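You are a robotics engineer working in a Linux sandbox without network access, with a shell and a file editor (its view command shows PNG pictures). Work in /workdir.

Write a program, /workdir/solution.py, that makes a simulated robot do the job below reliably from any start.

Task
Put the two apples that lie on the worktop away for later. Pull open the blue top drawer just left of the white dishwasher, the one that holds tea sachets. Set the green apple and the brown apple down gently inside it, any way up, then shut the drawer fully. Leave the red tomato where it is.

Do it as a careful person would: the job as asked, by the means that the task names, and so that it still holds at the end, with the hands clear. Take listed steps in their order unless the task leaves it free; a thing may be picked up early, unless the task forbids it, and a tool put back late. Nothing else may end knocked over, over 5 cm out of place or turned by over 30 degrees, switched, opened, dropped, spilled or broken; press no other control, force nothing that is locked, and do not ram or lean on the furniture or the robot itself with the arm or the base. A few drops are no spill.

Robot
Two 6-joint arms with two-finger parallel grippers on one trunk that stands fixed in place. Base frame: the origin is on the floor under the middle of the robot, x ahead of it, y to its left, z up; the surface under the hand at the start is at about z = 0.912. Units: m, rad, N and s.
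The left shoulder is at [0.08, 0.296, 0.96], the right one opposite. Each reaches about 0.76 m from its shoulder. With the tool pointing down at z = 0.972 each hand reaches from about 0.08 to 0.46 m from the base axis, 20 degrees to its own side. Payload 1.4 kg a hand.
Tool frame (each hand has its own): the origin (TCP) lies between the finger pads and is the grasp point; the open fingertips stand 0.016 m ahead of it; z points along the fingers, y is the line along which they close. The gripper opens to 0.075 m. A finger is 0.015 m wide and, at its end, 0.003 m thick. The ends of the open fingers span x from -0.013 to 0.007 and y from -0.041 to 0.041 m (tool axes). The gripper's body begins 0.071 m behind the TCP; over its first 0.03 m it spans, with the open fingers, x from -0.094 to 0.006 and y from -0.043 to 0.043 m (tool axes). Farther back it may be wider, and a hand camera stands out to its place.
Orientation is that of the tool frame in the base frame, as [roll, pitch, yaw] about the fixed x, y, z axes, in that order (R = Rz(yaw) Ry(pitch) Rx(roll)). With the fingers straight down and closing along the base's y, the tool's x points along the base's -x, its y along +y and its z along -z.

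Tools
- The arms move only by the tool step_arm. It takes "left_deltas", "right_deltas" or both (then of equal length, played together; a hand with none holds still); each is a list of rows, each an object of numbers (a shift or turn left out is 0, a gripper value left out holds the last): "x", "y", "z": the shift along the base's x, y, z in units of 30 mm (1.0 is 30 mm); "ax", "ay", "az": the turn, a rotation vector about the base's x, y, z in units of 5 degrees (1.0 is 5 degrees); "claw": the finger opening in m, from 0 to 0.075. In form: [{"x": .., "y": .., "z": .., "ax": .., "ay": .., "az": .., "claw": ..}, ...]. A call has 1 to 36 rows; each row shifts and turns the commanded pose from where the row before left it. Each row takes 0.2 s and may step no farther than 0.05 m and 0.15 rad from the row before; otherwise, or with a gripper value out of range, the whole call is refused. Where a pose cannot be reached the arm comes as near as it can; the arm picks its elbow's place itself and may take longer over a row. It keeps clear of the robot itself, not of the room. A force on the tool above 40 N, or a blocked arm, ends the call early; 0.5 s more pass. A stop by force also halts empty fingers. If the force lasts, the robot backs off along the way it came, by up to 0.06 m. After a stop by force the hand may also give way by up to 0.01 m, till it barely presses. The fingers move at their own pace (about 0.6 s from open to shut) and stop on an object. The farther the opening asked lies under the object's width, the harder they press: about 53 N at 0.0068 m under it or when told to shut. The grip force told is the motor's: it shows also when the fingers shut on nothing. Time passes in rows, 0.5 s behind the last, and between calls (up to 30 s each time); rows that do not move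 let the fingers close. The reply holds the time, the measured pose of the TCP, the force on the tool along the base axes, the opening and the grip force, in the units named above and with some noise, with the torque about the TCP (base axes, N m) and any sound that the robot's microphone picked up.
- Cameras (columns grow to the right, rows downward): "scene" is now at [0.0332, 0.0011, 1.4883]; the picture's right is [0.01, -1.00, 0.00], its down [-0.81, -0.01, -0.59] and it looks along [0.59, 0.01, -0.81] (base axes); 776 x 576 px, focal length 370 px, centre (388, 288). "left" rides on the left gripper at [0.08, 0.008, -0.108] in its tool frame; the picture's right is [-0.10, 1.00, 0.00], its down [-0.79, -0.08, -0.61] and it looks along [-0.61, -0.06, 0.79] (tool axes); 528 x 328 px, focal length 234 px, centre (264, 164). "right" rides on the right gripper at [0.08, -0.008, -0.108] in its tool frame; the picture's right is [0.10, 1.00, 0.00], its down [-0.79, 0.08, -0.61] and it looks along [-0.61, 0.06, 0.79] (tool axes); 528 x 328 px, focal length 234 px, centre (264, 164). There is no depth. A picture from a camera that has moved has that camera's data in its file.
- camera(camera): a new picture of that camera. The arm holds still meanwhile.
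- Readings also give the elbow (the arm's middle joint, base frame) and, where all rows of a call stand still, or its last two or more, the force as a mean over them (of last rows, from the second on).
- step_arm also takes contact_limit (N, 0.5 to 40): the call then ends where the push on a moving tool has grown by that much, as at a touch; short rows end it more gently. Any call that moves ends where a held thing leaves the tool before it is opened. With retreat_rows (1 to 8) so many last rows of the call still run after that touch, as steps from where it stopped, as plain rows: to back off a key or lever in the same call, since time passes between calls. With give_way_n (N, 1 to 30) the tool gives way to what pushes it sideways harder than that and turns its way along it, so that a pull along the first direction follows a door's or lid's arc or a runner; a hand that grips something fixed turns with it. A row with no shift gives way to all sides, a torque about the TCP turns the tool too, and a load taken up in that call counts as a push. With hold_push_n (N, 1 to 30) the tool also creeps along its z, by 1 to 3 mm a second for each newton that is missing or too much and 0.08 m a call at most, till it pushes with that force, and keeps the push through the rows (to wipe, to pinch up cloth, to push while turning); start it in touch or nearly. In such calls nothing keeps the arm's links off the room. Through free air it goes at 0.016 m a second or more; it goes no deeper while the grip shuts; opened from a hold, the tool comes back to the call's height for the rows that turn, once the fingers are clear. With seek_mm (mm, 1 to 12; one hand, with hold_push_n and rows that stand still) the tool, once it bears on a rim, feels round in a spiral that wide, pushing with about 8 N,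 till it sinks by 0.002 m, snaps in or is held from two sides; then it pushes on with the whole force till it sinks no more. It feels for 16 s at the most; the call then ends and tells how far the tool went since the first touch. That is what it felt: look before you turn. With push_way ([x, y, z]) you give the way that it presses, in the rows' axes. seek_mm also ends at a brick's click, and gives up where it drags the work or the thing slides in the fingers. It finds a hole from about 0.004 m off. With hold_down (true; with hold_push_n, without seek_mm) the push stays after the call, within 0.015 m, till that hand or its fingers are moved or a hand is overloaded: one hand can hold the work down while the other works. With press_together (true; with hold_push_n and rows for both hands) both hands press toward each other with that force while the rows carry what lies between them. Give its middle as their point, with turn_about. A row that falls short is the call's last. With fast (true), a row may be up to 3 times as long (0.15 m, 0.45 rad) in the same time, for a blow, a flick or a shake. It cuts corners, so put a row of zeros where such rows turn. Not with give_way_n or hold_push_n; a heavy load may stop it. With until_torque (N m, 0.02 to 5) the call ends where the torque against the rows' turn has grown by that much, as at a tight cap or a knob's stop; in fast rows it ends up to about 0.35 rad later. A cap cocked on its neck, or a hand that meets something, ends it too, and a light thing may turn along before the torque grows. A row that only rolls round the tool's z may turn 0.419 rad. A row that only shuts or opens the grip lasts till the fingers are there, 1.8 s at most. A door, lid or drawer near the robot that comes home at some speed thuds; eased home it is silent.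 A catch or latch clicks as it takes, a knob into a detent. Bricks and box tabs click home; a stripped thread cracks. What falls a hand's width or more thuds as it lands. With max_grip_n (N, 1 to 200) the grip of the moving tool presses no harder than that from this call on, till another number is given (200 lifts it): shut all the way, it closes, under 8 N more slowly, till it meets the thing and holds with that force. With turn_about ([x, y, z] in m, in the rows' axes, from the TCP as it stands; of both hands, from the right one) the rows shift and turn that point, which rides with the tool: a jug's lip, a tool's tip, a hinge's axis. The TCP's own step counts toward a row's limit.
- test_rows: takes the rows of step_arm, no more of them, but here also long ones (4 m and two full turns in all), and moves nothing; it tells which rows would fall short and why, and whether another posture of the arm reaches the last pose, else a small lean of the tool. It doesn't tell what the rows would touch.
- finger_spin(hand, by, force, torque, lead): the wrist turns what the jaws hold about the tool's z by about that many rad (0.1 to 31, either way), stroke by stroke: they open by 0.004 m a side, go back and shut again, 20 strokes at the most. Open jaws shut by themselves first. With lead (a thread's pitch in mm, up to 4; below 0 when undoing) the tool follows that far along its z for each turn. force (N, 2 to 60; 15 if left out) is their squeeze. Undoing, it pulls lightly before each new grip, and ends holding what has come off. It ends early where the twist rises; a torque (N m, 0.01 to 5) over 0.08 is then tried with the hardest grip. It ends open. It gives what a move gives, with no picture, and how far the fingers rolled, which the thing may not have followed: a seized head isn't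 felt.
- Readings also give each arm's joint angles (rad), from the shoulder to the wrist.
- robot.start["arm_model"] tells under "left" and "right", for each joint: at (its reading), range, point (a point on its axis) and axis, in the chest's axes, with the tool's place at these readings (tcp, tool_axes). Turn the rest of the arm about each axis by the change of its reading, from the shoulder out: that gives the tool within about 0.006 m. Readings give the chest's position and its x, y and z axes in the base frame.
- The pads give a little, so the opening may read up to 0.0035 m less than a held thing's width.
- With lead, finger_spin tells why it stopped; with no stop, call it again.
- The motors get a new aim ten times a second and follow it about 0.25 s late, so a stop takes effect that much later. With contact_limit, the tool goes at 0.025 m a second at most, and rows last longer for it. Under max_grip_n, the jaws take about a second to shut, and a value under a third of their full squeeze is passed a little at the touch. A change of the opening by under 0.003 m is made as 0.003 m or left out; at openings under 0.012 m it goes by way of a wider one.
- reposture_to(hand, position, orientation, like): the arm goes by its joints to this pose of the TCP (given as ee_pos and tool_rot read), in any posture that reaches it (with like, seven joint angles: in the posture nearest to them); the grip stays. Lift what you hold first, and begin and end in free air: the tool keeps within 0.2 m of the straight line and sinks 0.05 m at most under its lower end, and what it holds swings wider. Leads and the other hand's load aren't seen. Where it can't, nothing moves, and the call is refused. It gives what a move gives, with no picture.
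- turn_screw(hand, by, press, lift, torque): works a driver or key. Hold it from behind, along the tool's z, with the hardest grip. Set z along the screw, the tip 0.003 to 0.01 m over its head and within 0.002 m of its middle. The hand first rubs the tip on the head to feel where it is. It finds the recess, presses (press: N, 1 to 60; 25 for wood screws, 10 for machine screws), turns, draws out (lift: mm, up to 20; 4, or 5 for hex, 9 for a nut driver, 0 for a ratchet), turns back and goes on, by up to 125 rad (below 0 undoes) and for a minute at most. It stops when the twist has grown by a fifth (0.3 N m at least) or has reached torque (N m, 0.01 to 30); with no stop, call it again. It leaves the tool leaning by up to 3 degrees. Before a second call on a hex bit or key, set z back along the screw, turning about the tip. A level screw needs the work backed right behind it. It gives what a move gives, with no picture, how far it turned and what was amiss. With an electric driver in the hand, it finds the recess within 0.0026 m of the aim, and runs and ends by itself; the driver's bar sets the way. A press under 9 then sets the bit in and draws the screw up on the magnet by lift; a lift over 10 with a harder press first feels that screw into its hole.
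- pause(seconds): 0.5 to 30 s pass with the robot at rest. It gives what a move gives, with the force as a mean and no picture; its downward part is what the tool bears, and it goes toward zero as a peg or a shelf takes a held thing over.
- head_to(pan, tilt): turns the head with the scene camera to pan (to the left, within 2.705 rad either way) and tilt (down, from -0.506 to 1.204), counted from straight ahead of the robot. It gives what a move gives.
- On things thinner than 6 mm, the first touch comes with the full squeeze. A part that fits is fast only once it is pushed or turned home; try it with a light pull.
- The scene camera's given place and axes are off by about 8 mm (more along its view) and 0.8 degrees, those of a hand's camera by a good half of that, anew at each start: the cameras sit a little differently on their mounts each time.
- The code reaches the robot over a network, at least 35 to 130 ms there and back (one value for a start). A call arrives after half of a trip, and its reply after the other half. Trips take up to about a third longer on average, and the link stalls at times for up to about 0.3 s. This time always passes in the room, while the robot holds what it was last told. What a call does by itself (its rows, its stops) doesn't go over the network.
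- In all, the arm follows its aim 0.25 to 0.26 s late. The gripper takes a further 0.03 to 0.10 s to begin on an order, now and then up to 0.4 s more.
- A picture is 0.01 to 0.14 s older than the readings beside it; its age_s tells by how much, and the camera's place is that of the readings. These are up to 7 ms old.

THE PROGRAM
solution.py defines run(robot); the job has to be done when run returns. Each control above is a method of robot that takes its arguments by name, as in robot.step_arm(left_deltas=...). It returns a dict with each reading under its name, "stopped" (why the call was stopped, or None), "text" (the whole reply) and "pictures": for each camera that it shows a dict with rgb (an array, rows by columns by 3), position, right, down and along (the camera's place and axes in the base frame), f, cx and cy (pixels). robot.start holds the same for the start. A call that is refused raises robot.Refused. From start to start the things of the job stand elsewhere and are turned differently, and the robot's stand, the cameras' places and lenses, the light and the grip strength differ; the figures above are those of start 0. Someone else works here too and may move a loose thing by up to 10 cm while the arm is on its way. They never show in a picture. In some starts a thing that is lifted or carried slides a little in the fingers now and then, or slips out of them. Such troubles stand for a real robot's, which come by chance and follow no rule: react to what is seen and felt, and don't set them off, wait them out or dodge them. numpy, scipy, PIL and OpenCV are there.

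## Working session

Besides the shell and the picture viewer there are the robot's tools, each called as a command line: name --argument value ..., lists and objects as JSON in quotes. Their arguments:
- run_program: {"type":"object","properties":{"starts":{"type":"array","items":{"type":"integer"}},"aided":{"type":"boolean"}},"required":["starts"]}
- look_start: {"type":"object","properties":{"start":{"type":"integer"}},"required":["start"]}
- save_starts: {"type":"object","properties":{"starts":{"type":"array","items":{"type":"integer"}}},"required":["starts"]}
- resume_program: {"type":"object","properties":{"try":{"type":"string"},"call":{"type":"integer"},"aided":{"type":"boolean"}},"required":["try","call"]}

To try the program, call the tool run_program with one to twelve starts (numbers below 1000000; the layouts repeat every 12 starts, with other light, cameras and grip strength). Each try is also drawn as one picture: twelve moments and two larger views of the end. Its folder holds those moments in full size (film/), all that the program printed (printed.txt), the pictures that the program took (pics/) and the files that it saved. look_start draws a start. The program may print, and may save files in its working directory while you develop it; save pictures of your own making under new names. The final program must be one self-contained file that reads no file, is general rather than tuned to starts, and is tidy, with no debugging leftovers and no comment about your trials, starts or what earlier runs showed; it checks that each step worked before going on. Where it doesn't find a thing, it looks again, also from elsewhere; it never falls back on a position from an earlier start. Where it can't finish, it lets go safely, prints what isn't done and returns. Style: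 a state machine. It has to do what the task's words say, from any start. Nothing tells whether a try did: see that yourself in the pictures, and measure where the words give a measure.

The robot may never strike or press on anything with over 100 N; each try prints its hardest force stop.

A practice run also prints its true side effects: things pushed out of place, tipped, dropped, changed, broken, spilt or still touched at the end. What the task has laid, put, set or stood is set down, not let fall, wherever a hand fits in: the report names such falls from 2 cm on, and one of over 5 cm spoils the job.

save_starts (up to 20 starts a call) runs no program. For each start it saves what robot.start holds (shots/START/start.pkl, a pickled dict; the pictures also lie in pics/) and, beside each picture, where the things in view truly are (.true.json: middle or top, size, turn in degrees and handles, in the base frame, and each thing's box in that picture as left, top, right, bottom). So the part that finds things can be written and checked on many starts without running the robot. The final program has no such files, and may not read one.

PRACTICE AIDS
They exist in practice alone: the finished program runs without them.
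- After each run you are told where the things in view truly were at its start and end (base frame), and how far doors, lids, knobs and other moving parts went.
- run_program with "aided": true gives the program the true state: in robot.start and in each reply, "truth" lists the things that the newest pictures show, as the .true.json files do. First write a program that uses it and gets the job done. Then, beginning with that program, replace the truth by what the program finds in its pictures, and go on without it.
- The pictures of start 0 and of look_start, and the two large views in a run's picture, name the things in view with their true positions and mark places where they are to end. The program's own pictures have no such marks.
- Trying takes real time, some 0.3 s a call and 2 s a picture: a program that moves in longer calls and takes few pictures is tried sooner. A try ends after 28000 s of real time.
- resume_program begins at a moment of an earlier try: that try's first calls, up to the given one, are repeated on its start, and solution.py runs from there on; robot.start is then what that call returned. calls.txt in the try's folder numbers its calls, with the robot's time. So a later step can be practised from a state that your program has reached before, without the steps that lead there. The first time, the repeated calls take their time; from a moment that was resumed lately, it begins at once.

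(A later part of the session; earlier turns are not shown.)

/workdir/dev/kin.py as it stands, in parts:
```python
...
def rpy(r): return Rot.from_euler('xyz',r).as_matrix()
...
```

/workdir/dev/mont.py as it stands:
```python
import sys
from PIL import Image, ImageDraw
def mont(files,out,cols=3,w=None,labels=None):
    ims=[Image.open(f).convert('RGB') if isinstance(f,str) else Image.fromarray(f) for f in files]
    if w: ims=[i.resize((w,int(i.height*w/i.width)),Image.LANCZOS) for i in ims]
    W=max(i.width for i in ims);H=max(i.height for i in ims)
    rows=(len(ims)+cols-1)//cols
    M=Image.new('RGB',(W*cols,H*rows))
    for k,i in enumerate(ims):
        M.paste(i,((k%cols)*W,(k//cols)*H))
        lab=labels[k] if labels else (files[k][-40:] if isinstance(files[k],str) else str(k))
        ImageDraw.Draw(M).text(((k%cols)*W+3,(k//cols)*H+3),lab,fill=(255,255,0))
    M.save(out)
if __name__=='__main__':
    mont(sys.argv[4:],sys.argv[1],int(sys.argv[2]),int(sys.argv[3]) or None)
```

run_program --starts '[2]' --aided true

```text
start 2: the program crashed; ended at 20 s after 26 calls; force stops 0; side effects: none; picture: runs/002_start2/film.png
truly, at the start (base frame, m): toaster drawer middle [0.882, -0.109, 0.771], slid to 0.0 (shut 0.0, open 0.34); greening apple middle [0.622, -0.177, 0.94], turned 105.0 degrees; russet apple middle [0.573, -0.319, 0.94], turned 90.0 degrees; dishwasher cancel button middle [0.346, -0.367, 0.806], slid to -0.0 (shut 0.0, open 0.002); dishwasher quick button middle [0.402, -0.31, 0.806], slid to -0.0 (shut 0.0, open 0.002); dishwasher start button middle [0.3, -0.413, 0.806], slid to -0.0 (shut 0.0, open 0.002); dishwasher normal button middle [0.431, -0.282, 0.806], slid to -0.0 (shut 0.0, open 0.002); dishwasher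 heavy button middle [0.459, -0.254, 0.806], slid to -0.0 (shut 0.0, open 0.002); dishwasher door middle [0.425, -0.326, 0.508], turned to 0.0 degrees (shut 0.0, open 88.0); plum tomato middle [0.677, -0.45, 0.932], turned -134.0 degrees; pull-out pantry middle [0.591, 0.597, 0.806], slid to 0.0 (shut 0.0, open 0.5)
truly, at the end (base frame, m): toaster drawer middle [0.882, -0.109, 0.771], slid to 0.0 (shut 0.0, open 0.34); greening apple middle [0.622, -0.177, 0.94], turned 105.0 degrees; russet apple middle [0.573, -0.319, 0.94], turned 90.0 degrees; dishwasher cancel button middle [0.346, -0.367, 0.806], slid to -0.0 (shut 0.0, open 0.002); dishwasher quick button middle [0.402, -0.31, 0.806], slid to -0.0 (shut 0.0, open 0.002); dishwasher start button middle [0.3, -0.413, 0.806], slid to -0.0 (shut 0.0, open 0.002); dishwasher normal button middle [0.431, -0.282, 0.806], slid to -0.0 (shut 0.0, open 0.002); dishwasher heavy button middle [0.459, -0.254, 0.806], slid to -0.0 (shut 0.0, open 0.002); dishwasher door middle [0.425, -0.326, 0.508], turned to 0.0 degrees (shut 0.0, open 88.0); plum tomato middle [0.677, -0.45, 0.932], turned -134.0 degrees; pull-out pantry middle [0.591, 0.597, 0.806], slid to -0.0 (shut 0.0, open 0.5)
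truly, parts that move: toaster drawer slides from 0 (shut) to 340 (open) mm: 0 at the start, 0 to 0 on the way, 0 at the end; dishwasher cancel button slides from 0 (shut) to 2 (open) mm: -0 at the start, -0 to -0 on the way, -0 at the end; dishwasher quick button slides from 0 (shut) to 2 (open) mm: -0 at the start, -0 to -0 on the way, -0 at the end; dishwasher start button slides from 0 (shut) to 2 (open) mm: -0 at the start, -0 to -0 on the way, -0 at the end; dishwasher normal button slides from 0 (shut) to 2 (open) mm: -0 at the start, -0 to -0 on the way, -0 at the end; dishwasher heavy button slides from 0 (shut) to 2 (open) mm: -0 at the start, -0 to -0 on the way, -0 at the end; dishwasher door turns from 0 (shut) to 88 (open) degrees: 0 at the start, 0 to 0 on the way, 0 at the end; pull-out pantry slides from 0 (shut) to 500 (open) mm: 0 at the start, 0 to 0 on the way, -0 at the end
]}, {'name': 'greening apple', 'centre': [0.622, -0.177, 0.94], 'size': [0.065, 0.066, 0.056], 'yaw': 105.0, 'tilt': 0, 'foot_top_z': [0.912, 0.968]}, {'name': 'russet apple', 'centre': [0.573, -0.319, 0.94], 'size': [0.065, 0.066, 0.056], 'yaw': 90.0, 'tilt': 0, 'foot_top_z': [0.912, 0.968]}, {'name': 'dishwasher cancel button', 'centre': [0.346, -0.367, 0.806], 'handles': [[0.344, -0.366, 0.806]], 'moves': 'slides', 'axis': [0.71, -0.71, 0.0], 'now': -0.0, 'shut_open': [0.0, 0.002]}, {'name': 'dishwasher quick button', 'centre': [0.402, -0.31, 0.806], 'handles': [[0.401, -0.309, 0.806]], 'moves': 'slides', 'axis': [0.71, -0.71, 0.0], 'now': -0.0, 'shut_open': [0.0, 0.002]}, {'name': 'dishwasher start button', 'centre': [0.3, -0.413, 0.806], 'handles': [[0.298, -0.412, 0.806]], 'moves': 'slides', 'axis': [0.71, -0.71, 0.0], 'now': -0.0, 'shut_open': [0.0, 0.002]}, {'name': 'dishwasher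 normal button', 'centre': [0.431, -0.282, 0.806], 'handles': [[0.429, -0.281, 0.806]], 'moves': 'slides', 'axis': [0.71, -0.71, 0.0], 'now': -0.0, 'shut_open': [0.0, 0.002]}, {'name': 'dishwasher heavy button', 'centre': [0.459, -0.254, 0.806], 'handles': [[0.457, -0.252, 0.806]], 'moves': 'slides', 'axis': [0.71, -0.71, 0.0], 'now': -0.0, 'shut_open': [0.0, 0.002]}, {'name': 'dishwasher door', 'centre': [0.425, -0.326, 0.508], 'handles': [[0.415, -0.316, 0.778]], 'moves': 'turns', 'axis': [-0.71, -0.71, 0.0], 'pivot': [0.428, -0.329, 0.14], 'now': 0.0, 'shut_open': [0.0, 88.0]}, {'name': 'plum tomato', 'centre': [0.677, -0.45, 0.932], 'size': [0.044, 0.066, 0.043], 'yaw': -134.0, 'tilt': 31, 'foot_top_z': [0.898, 0.965]}, {'name': 'pull-out pantry', 'centre': [0.591, 0.597, 0.806], 'handles': [[0.374, 0.409, 1.213]], 'moves': 'slides', 'axis': [-0.71, -0.71, 0.0], 'now': -0.0, 'shut_open': [0.0, 0.5]}], 'pictures': {}}
head 20.0 [0.2913, 0.2999, 0.8887] [3.14, -0.032, 3.131] [3.3, -0.2, 0.5] None []
Traceback (most recent call last):
  File "solution.py", line 19, in run
    r=robot.camera(camera='scene'); show('cam',r)
                                    ~~~~^^^^^^^^^
  File "solution.py", line 5, in show
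    print(tag,r['t'],r['left_ee_pos'],r['left_tool_rot'],r['left_contact_force'],r['stopped'],list(r.get('pictures',{})))
              ~^^^^^
KeyError: 't'
```

```bash
cd /workdir; ls runs runs/002_start2 runs/002_start2/pics; cut -c1-700 runs/002_start2/printed.txt | head -70; cat runs/002_start2/calls.txt | head -5
```

```text
runs:
002_start2

runs/002_start2:
calls.txt
film
film.png
pics
printed.txt
solution.py

runs/002_start2/pics:
000_left.json
000_left.png
000_right.json
000_right.png
000_scene.json
000_scene.png
029_scene.json
029_scene.png
dict_keys(['stopped', 'text', 't', 'left_ee_pos', 'left_tool_rot', 'left_contact_force', 'left_mean force', 'left_ft_torque', 'left_width', 'left_grip_force', 'left_joint angles', 'left_elbow', 'right_ee_pos', 'right_tool_rot', 'right_contact_force', 'right_mean force', 'right_ft_torque', 'right_width', 'right_grip_force', 'right_joint angles', 'right_elbow', "left joints allow a turn about the tool's z of", 'chest position', 'chest axes', 'head pan, tilt', 'truth', 'pictures'])
t: 0.8
left_ee_pos: [0.3063, 0.3008, 0.8854]
left_tool_rot: [3.14, 0.002, 3.138]
left_contact_force: [0.4, -0.1, 0.5]
left_mean force: [0.02, -0.07, 0.0]
left_ft_torque: [0.04, 0.02, 0.01]
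left_width: 0.075
left_grip_force: 0.1
left_joint angles: [-0.002, 0.138, 0.0, 2.063, 0.939, 1.573, -0.005]
left_elbow: [0.1157, 0.2999, 1.2218]
right_ee_pos: [0.3059, -0.2993, 0.8847]
right_tool_rot: [-3.138, 0.003, -3.129]
right_contact_force: [0.2, 0.1, -1.4]
right_mean force: [-0.01, 0.03, -0.05]
right_ft_torque: [0.01, -0.03, 0.02]
right_width: 0.075
right_grip_force: 0.2
right_joint angles: [0.007, 0.138, 0.0, 2.066, 0.935, 1.574, -0.005]
right_elbow: [0.1159, -0.2999, 1.222]
left joints allow a turn about the tool's z of: [2.094, -2.094]
chest position: [-0.0, 0.0, 0.9601]
chest axes: [[1.0, 0.0, 0.0], [0.0, 1.0, 0.0], [0.0, 0.0, 1.0]]
head pan, tilt: [-0.122, 0.866]
zero 0.8 [0.3063, 0.3008, 0.8854] [3.14, 0.002, 3.138] [0.4, -0.1, 0.5] None []
zero 1.5 [0.3063, 0.3008, 0.8854] [3.14, 0.002, 3.138] [0.1, -0.9, 0.0] None []
zero 2.3 [0.3063, 0.3008, 0.8854] [3.14, 0.002, 3.138] [0.4, -0.1, 0.5] None []
zero 3.0 [0.3063, 0.3008, 0.8854] [3.14, 0.002, 3.138] [0.5, -0.4, -0.4] None []
z+3mm 3.8 [0.3037, 0.3008, 0.8858] [3.14, -0.007, 3.138] [0.9, 0.6, -1.5] None []
z+3mm 4.5 [0.3033, 0.3006, 0.8878] [3.14, -0.012, 3.136] [-1.6, 0.4, -2.0] None []
z+3mm 5.3 [0.3038, 0.3008, 0.8904] [3.14, -0.012, 3.138] [-0.3, -0.1, -2.3] None []
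z+3mm 6.0 [0.3039, 0.3007, 0.8946] [3.14, -0.01, 3.138] [-0.2, 0.4, -1.6] None []
z+3mm 6.8 [0.3034, 0.3012, 0.8964] [3.14, -0.011, 3.14] [0.6, -0.4, -2.5] None []
z-3mm 7.5 [0.3048, 0.3009, 0.8962] [3.14, -0.005, 3.138] [2.6, 0.0, -0.1] None []
z-3mm 8.3 [0.3071, 0.3005, 0.8955] [3.14, 0.003, 3.138] [0.9, -0.2, 1.0] None []
z-3mm 9.1 [0.3071, 0.3008, 0.8933] [3.14, 0.007, 3.138] [0.7, -0.3, 2.3] None []
z-3mm 9.8 [0.3079, 0.3006, 0.8914] [3.14, 0.012, 3.138] [-0.3, -0.5, 1.5] None []
z-3mm 10.6 [0.3075, 0.3005, 0.8884] [3.14, 0.009, 3.138] [1.0, 0.5, 0.9] None []
y+3mm 11.3 [0.3075, 0.3023, 0.888] [3.14, 0.009, 3.138] [-0.1, -0.9, 2.0] None []
y+3mm 12.1 [0.3074, 0.3055, 0.8878] [3.14, 0.009, 3.138] [-0.8, -1.3, 0.5] None []
y+3mm 12.8 [0.3071, 0.3084, 0.8871] [3.14, 0.009, 3.14] [0.5, -0.2, 1.4] None []
y+3mm 13.6 [0.3071, 0.3113, 0.8874] [3.14, 0.009, 3.14] [0.2, -0.5, 0.8] None []
y+3mm 14.3 [0.3069, 0.3148, 0.8871] [3.138, 0.009, 3.138] [1.1, -0.6, 1.6] None []
y-15 15.1 [0.3072, 0.3015, 0.8873] [3.14, 0.009, 3.138] [-0.6, 1.1, 0.7] None []
x+60 16.4 [0.3497, 0.3011, 0.8899] [3.138, -0.026, 3.131] [-3.1, 0.1, 1.3] stopped in row 2 (left hand): the arm was blocked; the commanded pose is now the measured one []
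pause 17.9 [0.3497, 0.3009, 0.89] [3.14, -0.026, 3.131] [-0.5, -0.3, 0.6] None []
x-60 18.9 [0.2921, 0.2997, 0.8888] [3.14, -0.028, 3.13] [6.0, 0.1, 0.8] None []
{'stopped': None, 'text': 'left hand would fall short: row 2 (row 2: joint 4 at its end (1 is at the shoulder); short by 0.077 m and 0.0 rad; no clear posture reaches the last pose from here; it does with the tool turned by [0.367, -0.367, 0.0] rad about the base axes)', 'left hand would fall short': 'row 2 (row 2: joint 4 at its end (1 is at the shoulder); short by 0.077 m and 0.0 rad; no clear posture reaches the last pose from here; it does with the tool turned by [0.367, -0.367, 0.0] rad about the base axes)', 'truth': [{'name': 'toaster drawer', 'centre': [0.882, -0.109, 0.771], 'handles': [[0.732, 0.041, 0.786]], 'moves': 'slides', 'axis': [-0.71, 0.71, 0.0], 'now': 0.0, 'shut_open': [
head 20.0 [0.2913, 0.2999, 0.8887] [3.14, -0.032, 3.131] [3.3, -0.2, 0.5] None []
Traceback (most recent call last):
  File "solution.py", line 19, in run
    r=robot.camera(camera='scene'); show('cam',r)
                                    ~~~~^^^^^^^^^
  File "solution.py", line 5, in show
    print(tag,r['t'],r['left_ee_pos'],r['left_tool_rot'],r['left_contact_force'],r['stopped'],list(r.get('pictures',{})))
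              ~^^^^^
KeyError: 't'
1 0.8 s step_arm
2 1.5 s step_arm
3 2.3 s step_arm
4 3.0 s step_arm
5 3.8 s step_arm
```

```bash
cd /workdir; cat > solution.py <<'E'
import numpy as np, pickle
def run(robot):
    log=[]
    for pan,tilt in [(0,0.8),(0.7,0.8),(1.4,0.8),(-0.8,0.8),(-1.6,0.8),(0.7,0.2),(-0.5,0.2),(2.3,0.7)]:
        r=robot.head_to(pan=pan,tilt=tilt)
        r=robot.camera(camera='scene'); log.append(r)
    print(r.keys()); print(r['text'])
E
```

```text
(no output)
```

run_program --starts '[5]' --aided true

```text
start 5: the program ran to its end; ended at 18 s after 16 calls; force stops 0; side effects: none; picture: runs/003_start5/film.png
truly, at the start (base frame, m): toaster drawer middle [0.601, 0.496, 0.771], slid to 0.0 (shut 0.0, open 0.34); greening apple middle [0.503, 0.087, 0.94], turned 172.0 degrees; russet apple middle [0.571, -0.092, 0.94], turned -89.0 degrees; dishwasher start button middle [0.404, -0.13, 0.806], slid to -0.0 (shut 0.0, open 0.002); dishwasher cancel button middle [0.404, -0.065, 0.806], slid to -0.0 (shut 0.0, open 0.002); dishwasher quick button middle [0.404, 0.015, 0.806], slid to -0.0 (shut 0.0, open 0.002); pull-out pantry middle [-0.105, 0.79, 0.806], slid to 0.0 (shut 0.0, open 0.5); dishwasher normal button middle [0.404, 0.055, 0.806], slid to -0.0 (shut 0.0, open 0.002); dishwasher heavy button middle [0.404, 0.095, 0.806], slid to -0.0 (shut 0.0, open 0.002); microwave door middle [0.556, 0.753, 1.054], turned to 0.0 degrees (shut 0.0, open 95.0)
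truly, at the end (base frame, m): toaster drawer middle [0.601, 0.496, 0.771], slid to 0.0 (shut 0.0, open 0.34); dishwasher start button middle [0.404, -0.13, 0.806], slid to -0.0 (shut 0.0, open 0.002); dishwasher cancel button middle [0.404, -0.065, 0.806], slid to -0.0 (shut 0.0, open 0.002); dishwasher quick button middle [0.404, 0.015, 0.806], slid to -0.0 (shut 0.0, open 0.002); pull-out pantry middle [-0.105, 0.79, 0.806], slid to 0.0 (shut 0.0, open 0.5); dishwasher normal button middle [0.404, 0.055, 0.806], slid to -0.0 (shut 0.0, open 0.002)
truly, parts that move: toaster drawer slides from 0 (shut) to 340 (open) mm: 0 at the start, 0 to 0 on the way, 0 at the end; dishwasher start button slides from 0 (shut) to 2 (open) mm: -0 at the start, -0 to -0 on the way, -0 at the end; dishwasher cancel button slides from 0 (shut) to 2 (open) mm: -0 at the start, -0 to -0 on the way, -0 at the end; dishwasher quick button slides from 0 (shut) to 2 (open) mm: -0 at the start, -0 to -0 on the way, -0 at the end; pull-out pantry slides from 0 (shut) to 500 (open) mm: 0 at the start, 0 to 0 on the way, 0 at the end; dishwasher normal button slides from 0 (shut) to 2 (open) mm: -0 at the start, -0 to -0 on the way, -0 at the end; dishwasher heavy button slides from 0 (shut) to 2 (open) mm: -0 at the start, -0 to -0 on the way, -0 at the end; microwave door turns from 0 (shut) to 95 (open) degrees: 0 at the start, 0 to 0 on the way, 0 at the end
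dict_keys(['stopped', 'text', 'taken', 'truth', 'pictures'])
taken
```

```bash
cd /workdir; ls runs/003_start5/pics runs/003_start5/film; python3 dev/mont.py dev/m1.png 2 0 $(ls runs/003_start5/pics/0*_scene.png | sed -n '3,4p;7p;9p')
```

```text
runs/003_start5/film:
00_0s.png
01_1s.png
02_3s.png
03_3s.png
04_5s.png
05_8s.png
06_10s.png
07_12s.png
08_14s.png
09_14s.png
10_18s.png
11_18s.png

runs/003_start5/pics:
000_left.json
000_left.png
000_right.json
000_right.png
000_scene.json
000_scene.png
002_scene.json
002_scene.png
004_scene.json
004_scene.png
006_scene.json
006_scene.png
008_scene.json
008_scene.png
010_scene.json
010_scene.png
012_scene.json
012_scene.png
014_scene.json
014_scene.png
016_scene.json
016_scene.png
```

View /workdir/dev/m1.png

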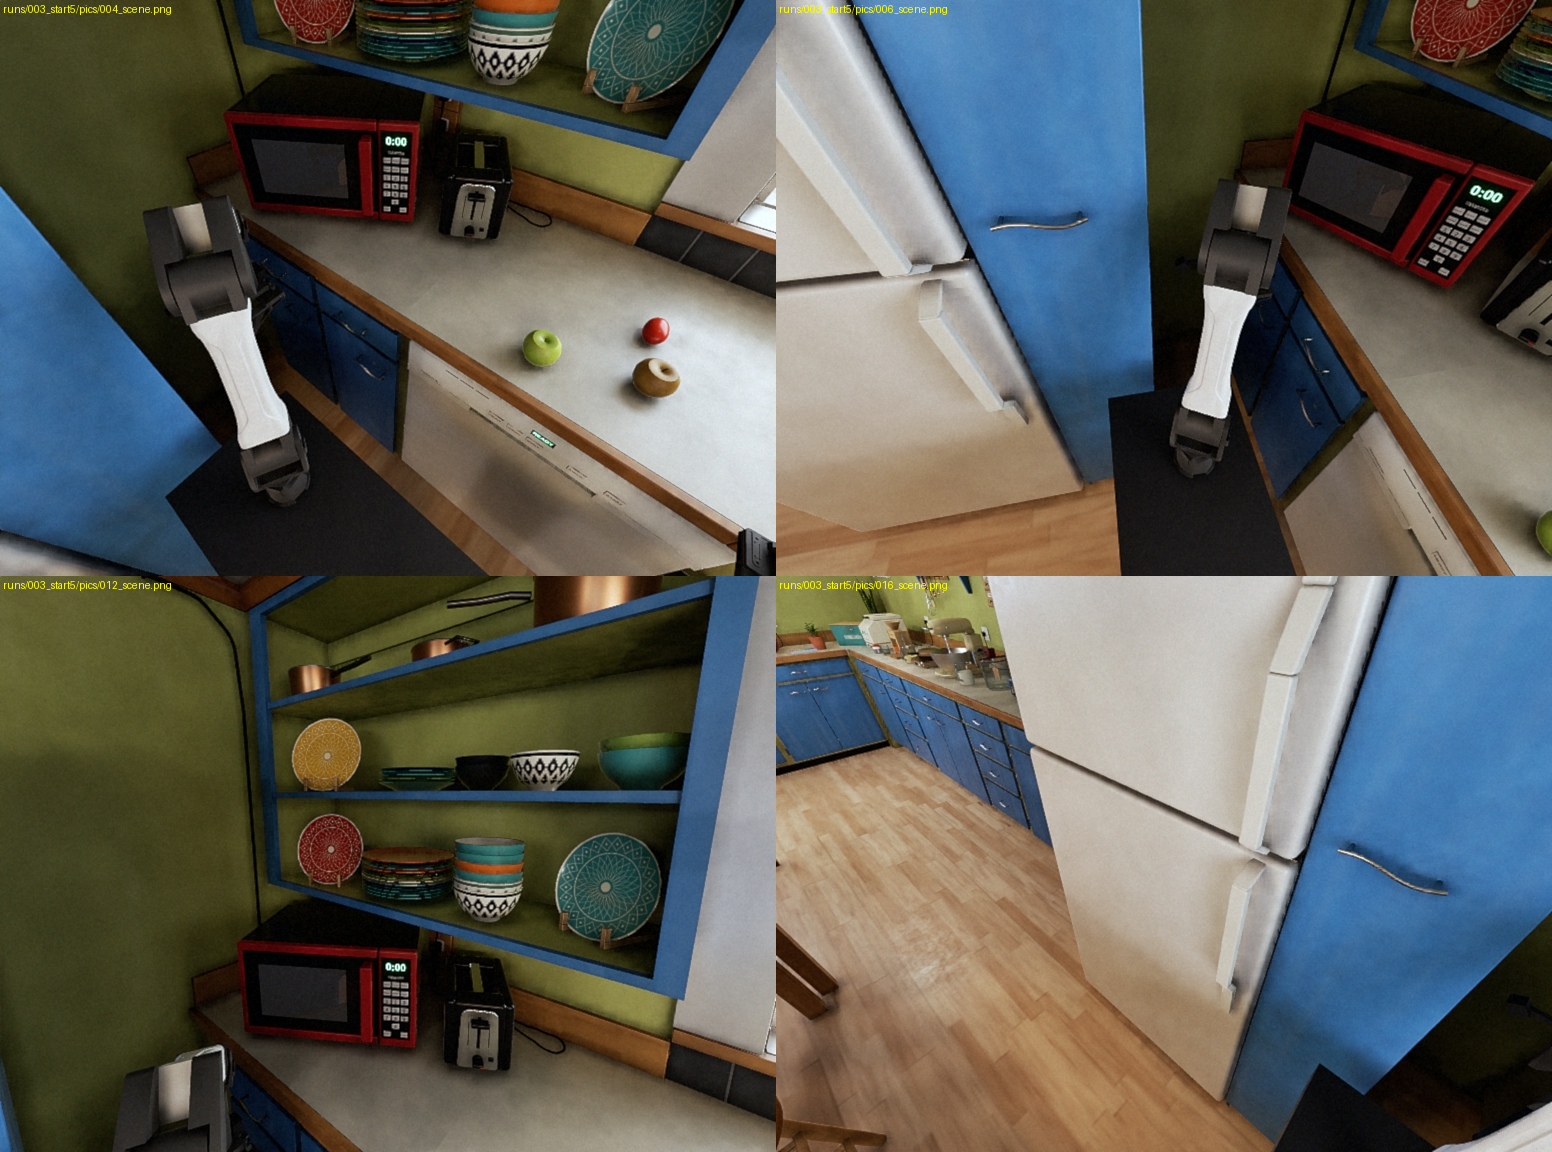

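View /workdir/runs/003_start5/film.png

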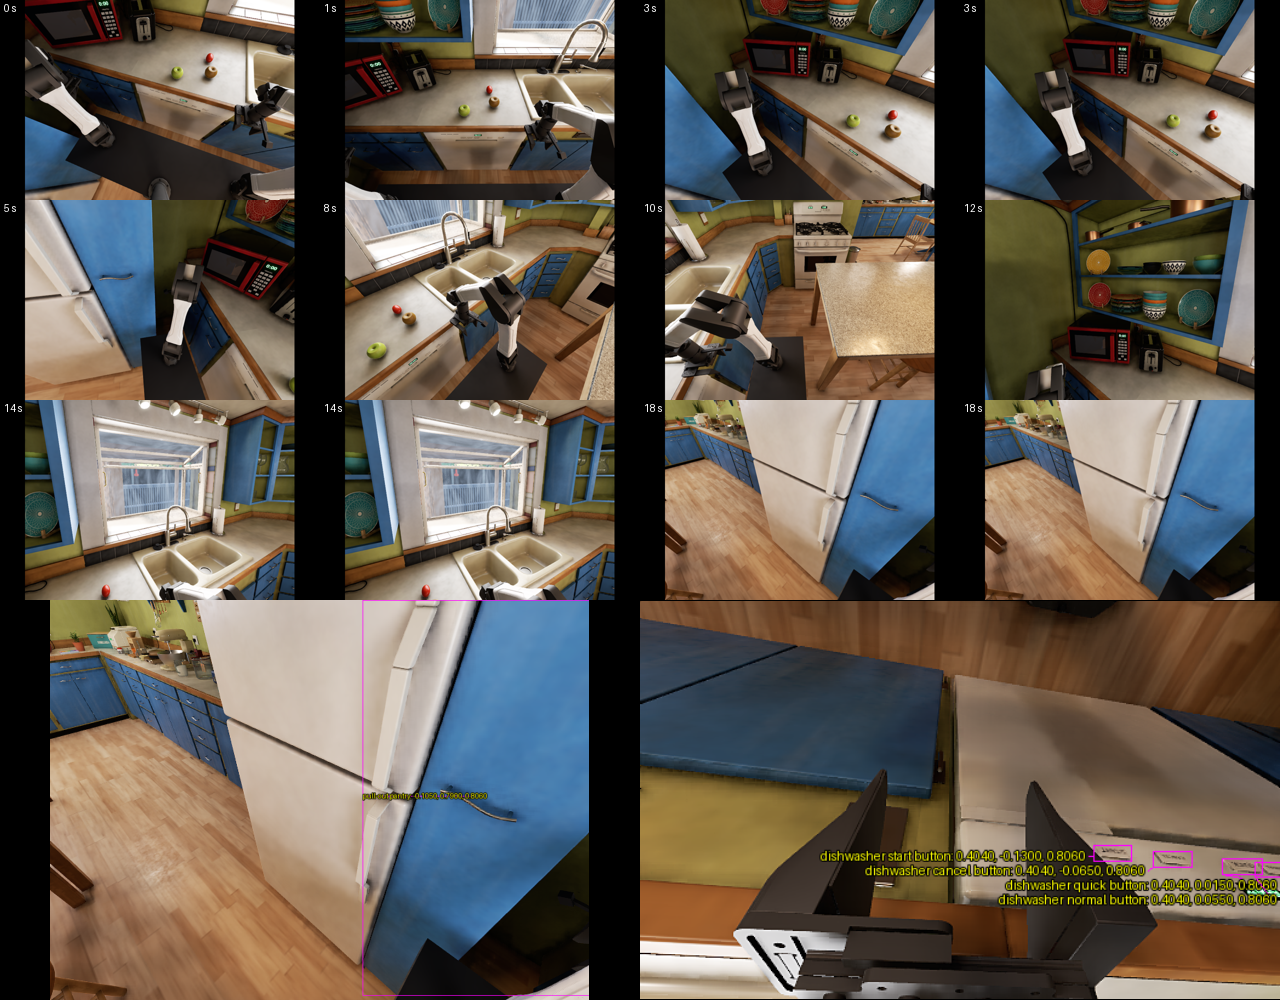

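```bash
cd /workdir; cat > dev/util.py <<'E'
import numpy as np, json, pickle, cv2
from PIL import Image, ImageDraw
from mont import mont
np.set_printoptions(precision=4,suppress=True,linewidth=170)
def loadpic(path):
    j=json.load(open(path[:-4]+'.json'))
    p={k:(np.array(v) if isinstance(v,list) else v) for k,v in j.items()}
    p['rgb']=np.array(Image.open(path).convert('RGB'));return p
def proj(p,X):
    d=X-p['position'];z=d@p['along']
    return np.stack([p['cx']+p['f']*(d@p['right'])/z,p['cy']+p['f']*(d@p['down'])/z],-1),z
def truth(s):
    t=json.load(open(f'/workdir/shots/{s}/pics/000_scene.true.json'))
    return {x['name']:x for x in t['things']}
def room(s):
    d=truth(s%12)['toaster drawer'];a=-np.array(d['axis']);a/=np.linalg.norm(a)
    R=np.array([a,np.cross([0,0,1],a),[0,0,1]]).T
    o=np.array(d['handles'][0]);o[2]=0
    return o,R
def rect(p,oR,axis,val,ra,rb,res,gamma=1,grid=0.05):
    """axis: fixed coordinate (0 d,1 l,2 z). picture x: ra, picture y: rb (from first to second)"""
    o,R=oR
    a=np.linspace(ra[0],ra[1],int(abs(ra[1]-ra[0])/res)+1);b=np.linspace(rb[0],rb[1],int(abs(rb[1]-rb[0])/res)+1)
    A,B=np.meshgrid(a,b);C=0*A+val
    P=np.stack({0:(C,A,B),1:(A,C,B),2:(B,A,C)}[axis],-1)@R.T+o
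    uv,z=proj(p,P);uv[z<0]=-9
    im=cv2.remap(p['rgb'],(uv[...,0]-.5).astype('f'),(uv[...,1]-.5).astype('f'),cv2.INTER_CUBIC)
    im=Image.fromarray((255*(im/255.)**gamma).astype('u1'));d=ImageDraw.Draw(im)
    if grid:
      for v in np.arange(np.ceil(min(ra)/grid),max(ra)/grid)*grid:
        x=abs(v-ra[0])/res;d.text((x-10,12),f'{v:.2f}',fill='yellow')
        for w in np.arange(np.ceil(min(rb)/grid),max(rb)/grid)*grid:
            y=abs(w-rb[0])/res;d.line([x-2,y,x+2,y],fill='magenta');d.line([x,y-2,x,y+2],fill='magenta')
      for w in np.arange(np.ceil(min(rb)/grid),max(rb)/grid)*grid: d.text((0,abs(w-rb[0])/res-5),f'{w:.2f}',fill='yellow')
    return np.array(im)
E
cd dev; python3 -c "
from util import *
ims=[]
for s in (0,11):
    p=loadpic(f'../shots/{s}/pics/000_scene.png')
    ims.append(rect(p,room(s),0,0.03,(0.55,-0.35),(0.95,0.5),0.001,0.6))
p=loadpic('../runs/003_start5/pics/004_scene.png');ims.append(rect(p,room(5),0,0.03,(0.55,-0.35),(0.95,0.5),0.001,0.6))
p=loadpic('../runs/002_start2/pics/029_scene.png');ims.append(rect(p,room(2),0,0.03,(0.55,-0.35),(0.95,0.5),0.001,0.6))
mont(ims,'m1.png',2)
ims=[]
for p,s in ((loadpic('../shots/0/pics/000_scene.png'),0),(loadpic('../runs/003_start5/pics/002_scene.png'),5)):
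    ims.append(rect(p,room(s),2,0.912,(0.65,-1.1),(0.75,-0.15),0.002,0.8,0.1))
    ims.append(rect(p,room(s),2,0.0,(0.65,-1.1),(0.2,-0.7),0.002,0.6,0.1))
mont(ims,'m2.png',2)
"
```

```text
(no output)
```

View /workdir/dev/m1.png

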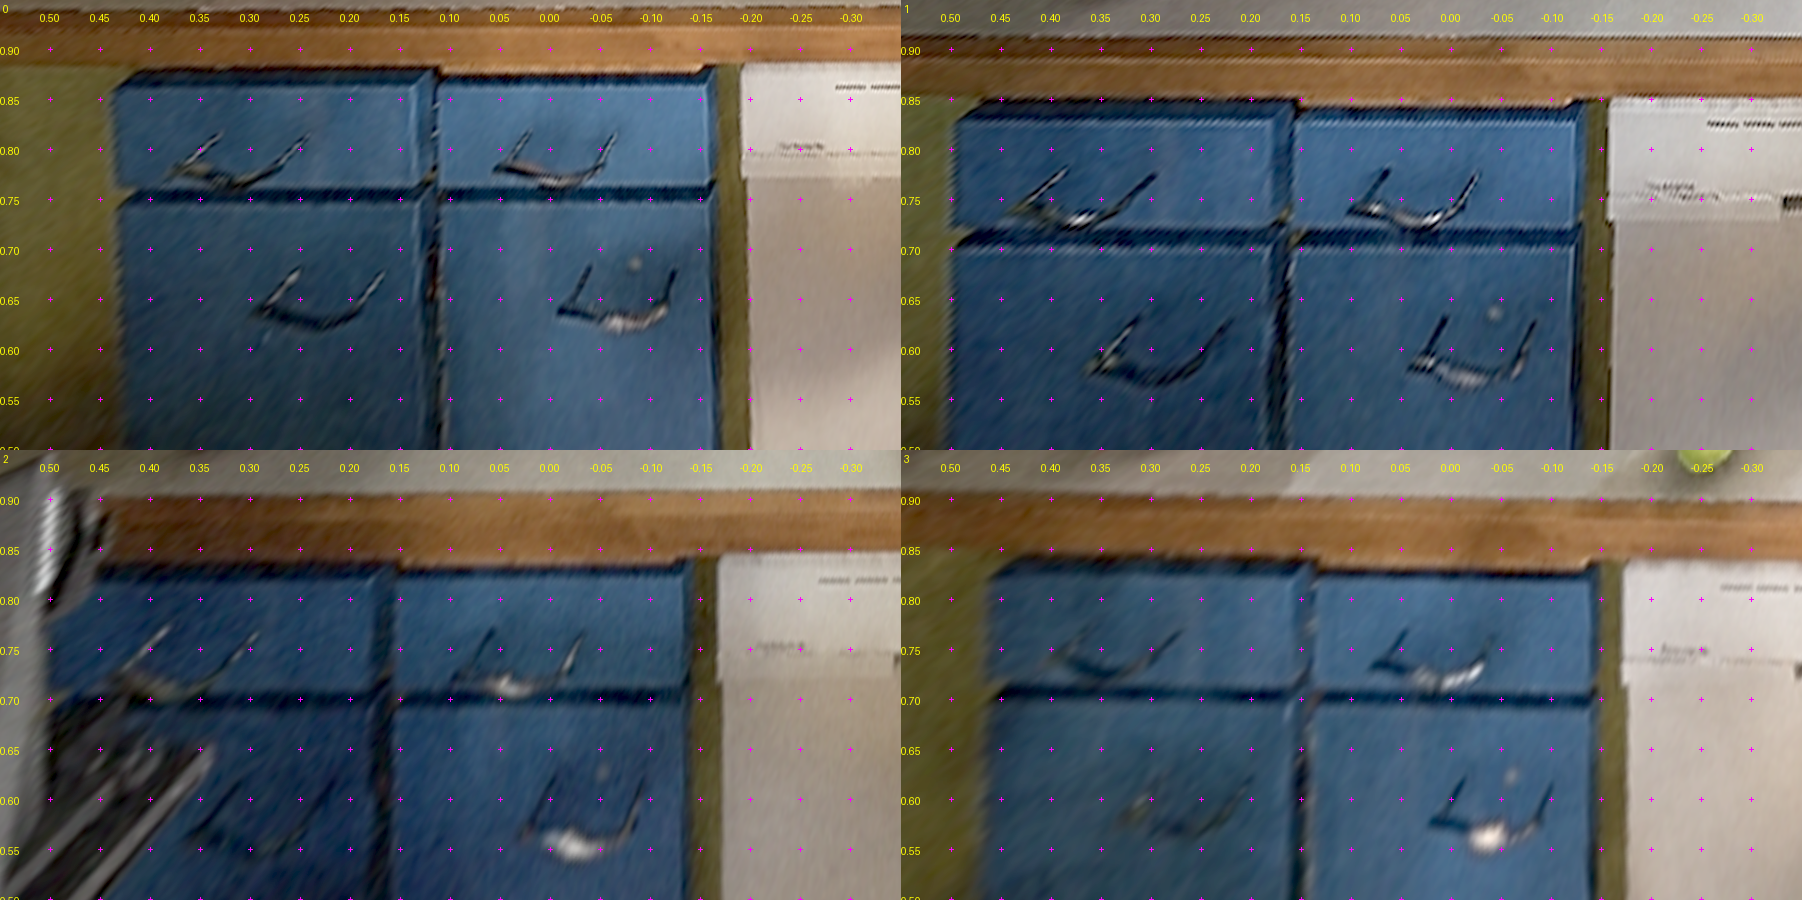

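View /workdir/dev/m2.png

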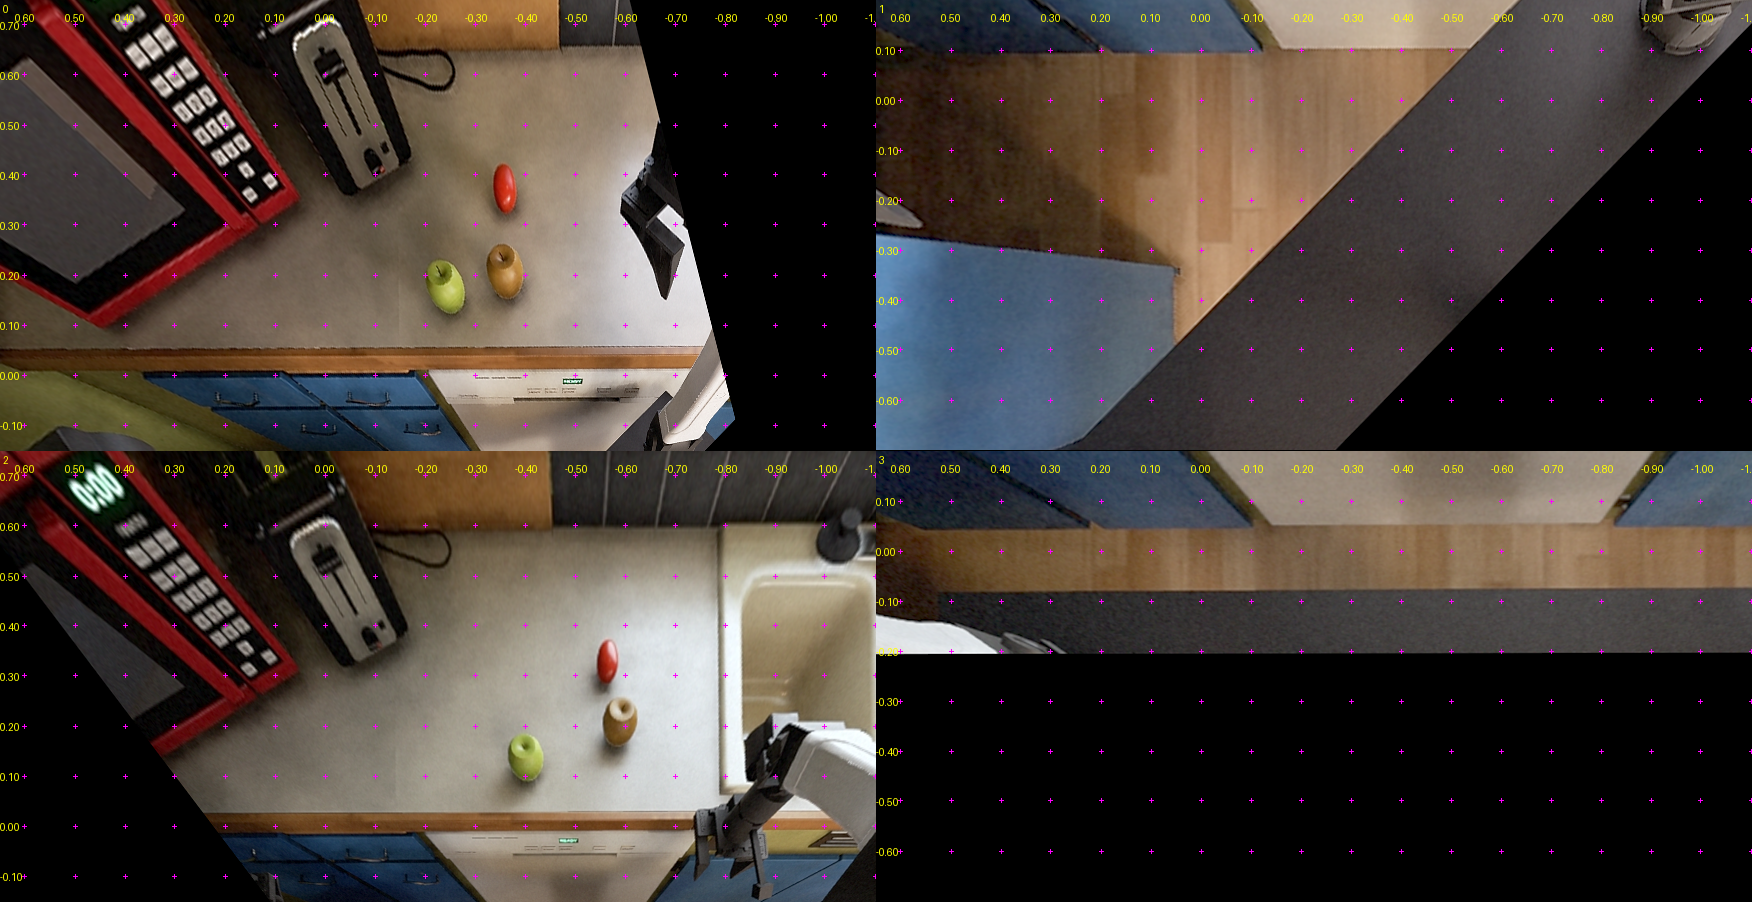

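```bash
cd /workdir; cat > dev/xbase.py <<'E'
import pickle
np.set_printoptions(precision=4,suppress=True,linewidth=170)
def tool(az,down,roll):
    """tool z at azimuth az, `down` below the horizontal; roll 0: x (camera) underneath"""
    az,down,roll=np.radians([az,down,roll])
    z=np.array([np.cos(az)*np.cos(down),np.sin(az)*np.cos(down),-np.sin(down)])
    x=np.array([-np.cos(az)*np.sin(down),-np.sin(az)*np.sin(down),-np.cos(down)])
    x=Rot.from_rotvec(z*roll).apply(x)
    return np.array([x,np.cross(z,x),z]).T
class X:
    def __init__(s,robot):
        s.b=robot;s.r=robot.start;s.log=[]
        T={t['name']:t for t in s.r.get('truth',[])};s.T=T
        if 'toaster drawer' in T:
            d=T['toaster drawer'];a=-np.array(d['axis']);a/=np.linalg.norm(a)
            s.R=np.array([a,np.cross([0,0,1],a),[0,0,1]]).T;s.o=np.array(d['handles'][0])+a*d['now'];s.o[2]=0
            s.yaw=np.degrees(np.arctan2(a[1],a[0]))
    def P(s,d,l,z): return s.o+s.R@np.array([d,l,z])
    def pose(s,h): return np.array(s.r[h+'_ee_pos']),rpy(s.r[h+'_tool_rot'])
    def go(s,h,p,R=None,claw=None,step=0.03,fix=1,**kw):
        for it in range(1+fix):
            p0,R0=s.pose(h)
            if R is None: R=R0
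            w=Rot.from_matrix(R@R0.T).as_rotvec();d=np.array(p)-p0
            n=int(max(1,np.ceil(np.linalg.norm(d)/step),np.ceil(np.linalg.norm(w)/0.12)))
            row=dict(zip(('x','y','z','ax','ay','az'),map(float,np.r_[d/n/0.03,np.degrees(w)/n/5])))
            if claw is not None: row['claw']=claw
            for k in range(0,n,36):
                s.r=getattr(s.b,'step_arm')(**{h+'_deltas':[row]*min(36,n-k)},**kw)
                if s.r['stopped']: break
            s.show(h,p)
            if s.r['stopped']: break
    def show(s,h,p=None):
        q,R=s.pose(h)
        print(f"t{s.r['t']} {h} room",s.R.T@(q-s.o),'err',None if p is None else q-p,'F',s.r[h+'_contact_force'],'w',s.r[h+'_width'],s.r[h+'_grip_force'],s.r['stopped'],s.r.get('sound',''))
    def claw(s,h,w,**kw):
        s.r=s.b.step_arm(**{h+'_deltas':[{'claw':w}]},**kw);s.show(h)
    def pic(s,*cams):
        for c in cams:
            r=s.b.camera(camera=c);s.log.append((c,dict(s.r),r));pickle.dump(s.log,open('log.pkl','wb'))
    def head(s,a,b): s.r=s.b.head_to(pan=a,tilt=b)
E
cat > dev/x.py <<'E'
def run(robot):
    x=X(robot);h='left'
    x.head(0.1,0.9)
    x.go(h,[0.3,0.1,1.08],tool(-30,70,0))
    x.go(h,[0.42,-0.05,1.12],tool(-45,0,0));x.pic('scene')
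    x.go(h,[0.42,-0.05,1.12],tool(-45,0,90));x.pic('scene')
    x.go(h,[0.42,-0.05,1.12],tool(-45,0,0),claw=0.02);x.pic('scene')
    x.go(h,[0.42,-0.05,1.12],tool(-45,0,-90),claw=0.075);x.pic('scene')
    x.go(h,x.P(-0.15,-0.08,0.95),tool(x.yaw+15,25,-90));x.pic('scene','left')
    x.go(h,x.P(-0.10,-0.025,0.83),tool(x.yaw+15,25,-90),claw=0.04);x.pic('scene','left')
    x.go(h,x.P(-0.05,-0.012,0.808),tool(x.yaw+15,25,-90));x.pic('scene','left')
    x.go(h,x.P(-0.025,-0.006,0.797),tool(x.yaw+15,25,-90));x.pic('scene','left')
E
cat dev/kin.py dev/xbase.py dev/x.py > solution.py
```

```text
(no output)
```

run_program --starts '[0]' --aided true

```text
start 0: the program ran to its end; ended at 30 s after 31 calls; force stops 0; side effects: none; picture: runs/004_start0/film.png
truly, at the start (base frame, m): toaster drawer middle [0.811, -0.109, 0.771], slid to 0.0 (shut 0.0, open 0.34); greening apple middle [0.568, -0.22, 0.94], turned -19.0 degrees; russet apple middle [0.509, -0.315, 0.94], turned 74.0 degrees; dishwasher start button middle [0.229, -0.413, 0.806], slid to -0.0 (shut 0.0, open 0.002); dishwasher cancel button middle [0.275, -0.367, 0.806], slid to -0.0 (shut 0.0, open 0.002); dishwasher quick button middle [0.332, -0.31, 0.806], slid to -0.0 (shut 0.0, open 0.002); dishwasher normal button middle [0.36, -0.282, 0.806], slid to -0.0 (shut 0.0, open 0.002); dishwasher heavy button middle [0.388, -0.254, 0.806], slid to -0.0 (shut 0.0, open 0.002); plum tomato middle [0.626, -0.43, 0.932], turned -134.0 degrees
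truly, at the end (base frame, m): toaster drawer middle [0.811, -0.109, 0.771], slid to 0.0 (shut 0.0, open 0.34); greening apple middle [0.568, -0.22, 0.94], turned -19.0 degrees; russet apple middle [0.509, -0.315, 0.94], turned 74.0 degrees; dishwasher start button middle [0.229, -0.413, 0.806], slid to -0.0 (shut 0.0, open 0.002); dishwasher cancel button middle [0.275, -0.367, 0.806], slid to -0.0 (shut 0.0, open 0.002); dishwasher quick button middle [0.332, -0.31, 0.806], slid to -0.0 (shut 0.0, open 0.002); small pull-out board middle [0.845, -0.143, 0.858], slid to 0.0 (shut 0.0, open 0.3); dishwasher normal button middle [0.36, -0.282, 0.806], slid to -0.0 (shut 0.0, open 0.002); dishwasher heavy button middle [0.388, -0.254, 0.806], slid to -0.0 (shut 0.0, open 0.002); microwave stop key middle [0.908, -0.082, 0.963], slid to -0.0 (shut 0.0, open 0.002); microwave start key middle [0.899, -0.124, 0.963], slid to -0.0 (shut 0.0, open 0.002); microwave zero key middle [0.903, -0.103, 0.985], slid to -0.0 (shut 0.0, open 0.002); microwave seven key middle [0.908, -0.082, 1.008], slid to -0.0 (shut 0.0, open 0.002); microwave eight key middle [0.903, -0.103, 1.008], slid to -0.0 (shut 0.0, open 0.002); microwave nine key middle [0.899, -0.124, 1.008], slid to -0.0 (shut 0.0, open 0.002); microwave four key middle [0.908, -0.082, 1.03], slid to -0.0 (shut 0.0, open 0.002)
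truly, parts that move: toaster drawer slides from 0 (shut) to 340 (open) mm: 0 at the start, 0 to 0 on the way, 0 at the end; dishwasher start button slides from 0 (shut) to 2 (open) mm: -0 at the start, -0 to -0 on the way, -0 at the end; dishwasher cancel button slides from 0 (shut) to 2 (open) mm: -0 at the start, -0 to -0 on the way, -0 at the end; dishwasher quick button slides from 0 (shut) to 2 (open) mm: -0 at the start, -0 to -0 on the way, -0 at the end; dishwasher normal button slides from 0 (shut) to 2 (open) mm: -0 at the start, -0 to -0 on the way, -0 at the end; dishwasher heavy button slides from 0 (shut) to 2 (open) mm: -0 at the start, -0 to -0 on the way, -0 at the end; small pull-out board slides from 0 (shut) to 300 (open) mm: 0 at the start, 0 to 0 on the way, 0 at the end; microwave stop key slides from 0 (shut) to 2 (open) mm: -0 at the start, -0 to -0 on the way, -0 at the end
t2.9 left room [-0.3009 -0.2143  1.0793] err [-0.0033  0.0023 -0.0007] F [-1.6, 2.6, -3.3] w 0.075 0.1 None 
t3.7 left room [-0.2968 -0.2132  1.0799] err [ 0.0004  0.0001 -0.0001] F [-2.9, 2.6, -3.7] w 0.075 0.1 None 
t6.5 left room [-0.1018 -0.2326  1.1241] err [ 0.0045 -0.0015  0.0041] F [-0.4, 0.4, 1.9] w 0.075 0.0 None 
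t7.3 left room [-0.104  -0.2345  1.1166] err [ 0.0016 -0.0013 -0.0034] F [4.9, -3.8, 1.7] w 0.075 0.0 None 
t10.7 left room [-0.1088 -0.2343  1.1242] err [-0.0016  0.0023  0.0042] F [0.3, 0.6, 1.5] w 0.075 0.1 None 
t11.5 left room [-0.1068 -0.2345  1.1188] err [-0.0003  0.0007 -0.0012] F [-1.7, 1.9, -0.2] w 0.075 0.0 None 
t15.0 left room [-0.1041 -0.2384  1.1076] err [-0.0012 -0.004  -0.0124] F [-0.4, -0.6, -3.9] w 0.0199 0.1 None 
t15.8 left room [-0.1061 -0.2342  1.1207] err [0.0004 0.0004 0.0007] F [-1.3, -0.6, -3.3] w 0.0199 0.0 None 
t19.2 left room [-0.1079 -0.2353  1.1346] err [-0.0017  0.0009  0.0146] F [0.3, -1.1, 1.6] w 0.0747 0.1 None 
t20.0 left room [-0.1065 -0.2346  1.1185] err [-0.0002  0.0004 -0.0015] F [-0.1, -1.2, 1.6] w 0.0747 0.1 None 
t22.3 left room [-0.15   -0.0808  0.946 ] err [-0.0006 -0.0005 -0.004 ] F [-5.0, 0.5, 1.6] w 0.0747 0.1 None 
t23.1 left room [-0.1506 -0.0793  0.9448] err [ 0.      0.0009 -0.0052] F [-1.7, -0.6, -2.4] w 0.0747 0.1 None 
t24.8 left room [-0.0993 -0.0276  0.8348] err [-0.0013 -0.0023  0.0048] F [-5.2, 0.5, 4.5] w 0.0397 0.0 None 
t25.6 left room [-0.0997 -0.0246  0.8296] err [ 0.0005  0.0001 -0.0004] F [-3.2, 0.3, 2.3] w 0.0397 0.1 None 
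t26.8 left room [-0.0503 -0.0079  0.8136] err [0.0026 0.0031 0.0056] F [-8.3, 2.3, 3.6] w 0.0397 0.1 None 
t27.6 left room [-0.0501 -0.012   0.8086] err [-0.0001  0.      0.0006] F [-3.1, 1.3, 1.6] w 0.0397 0.1 None 
t28.6 left room [-0.0261 -0.0049  0.7968] err [ 0.      0.0016 -0.0002] F [-7.7, 2.1, 3.8] w 0.0397 0.1 None 
t29.4 left room [-0.0237 -0.0062  0.7966] err [ 0.0008 -0.001  -0.0004] F [-4.1, 2.9, 0.7] w 0.0397 0.0 None
```

```bash
cd /workdir/dev; ls ../runs/004_start0 ../runs/004_start0/pics | tr '\n' ' '; python3 -c "
from util import *
from kin import *
L=pickle.load(open('../runs/004_start0/log.pkl','rb'))
ims=[]
for c,r,pr in L[:4]:
    p=pr['pictures'][c];t=np.array(r['left_ee_pos']);R=rpy(r['left_tool_rot'])
    # plane through the TCP, horizontal, in tool coordinates
    ax=0 if abs(R[2,0])>0.7 else 1
    if ax==0: ims.append(rect(p,(t,R),0,-0.044,(0.12,-0.12),(0.06,-0.32),0.0006,0.6,0.02))
    else: ims.append(rect(p,(t,R),1,0,(0.13,-0.13),(0.06,-0.32),0.0006,0.6,0.02))
mont(ims,'m1.png',4)
ims=[cv2.resize(pr['pictures'][c]['rgb'][::-1,::-1] if 0 else pr['pictures'][c]['rgb'],None,fx=1.5,fy=1.5,interpolation=cv2.INTER_CUBIC) for c,r,pr in L[4:] if c=='left']
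mont(ims,'m2.png',2)
"
```

```text
../runs/004_start0: calls.txt film film.png log.pkl pics printed.txt solution.py  ../runs/004_start0/pics: 000_left.json 000_left.png 000_right.json 000_right.png 000_scene.json 000_scene.png 007_scene.json 007_scene.png 010_scene.json 010_scene.png 013_scene.json 013_scene.png 016_scene.json 016_scene.png 019_scene.json 019_scene.png 020_left.json 020_left.png 023_scene.json 023_scene.png 024_left.json 024_left.png 027_scene.json 027_scene.png 028_left.json 028_left.png 031_scene.json 031_scene.png 032_left.json 032_left.png 
```

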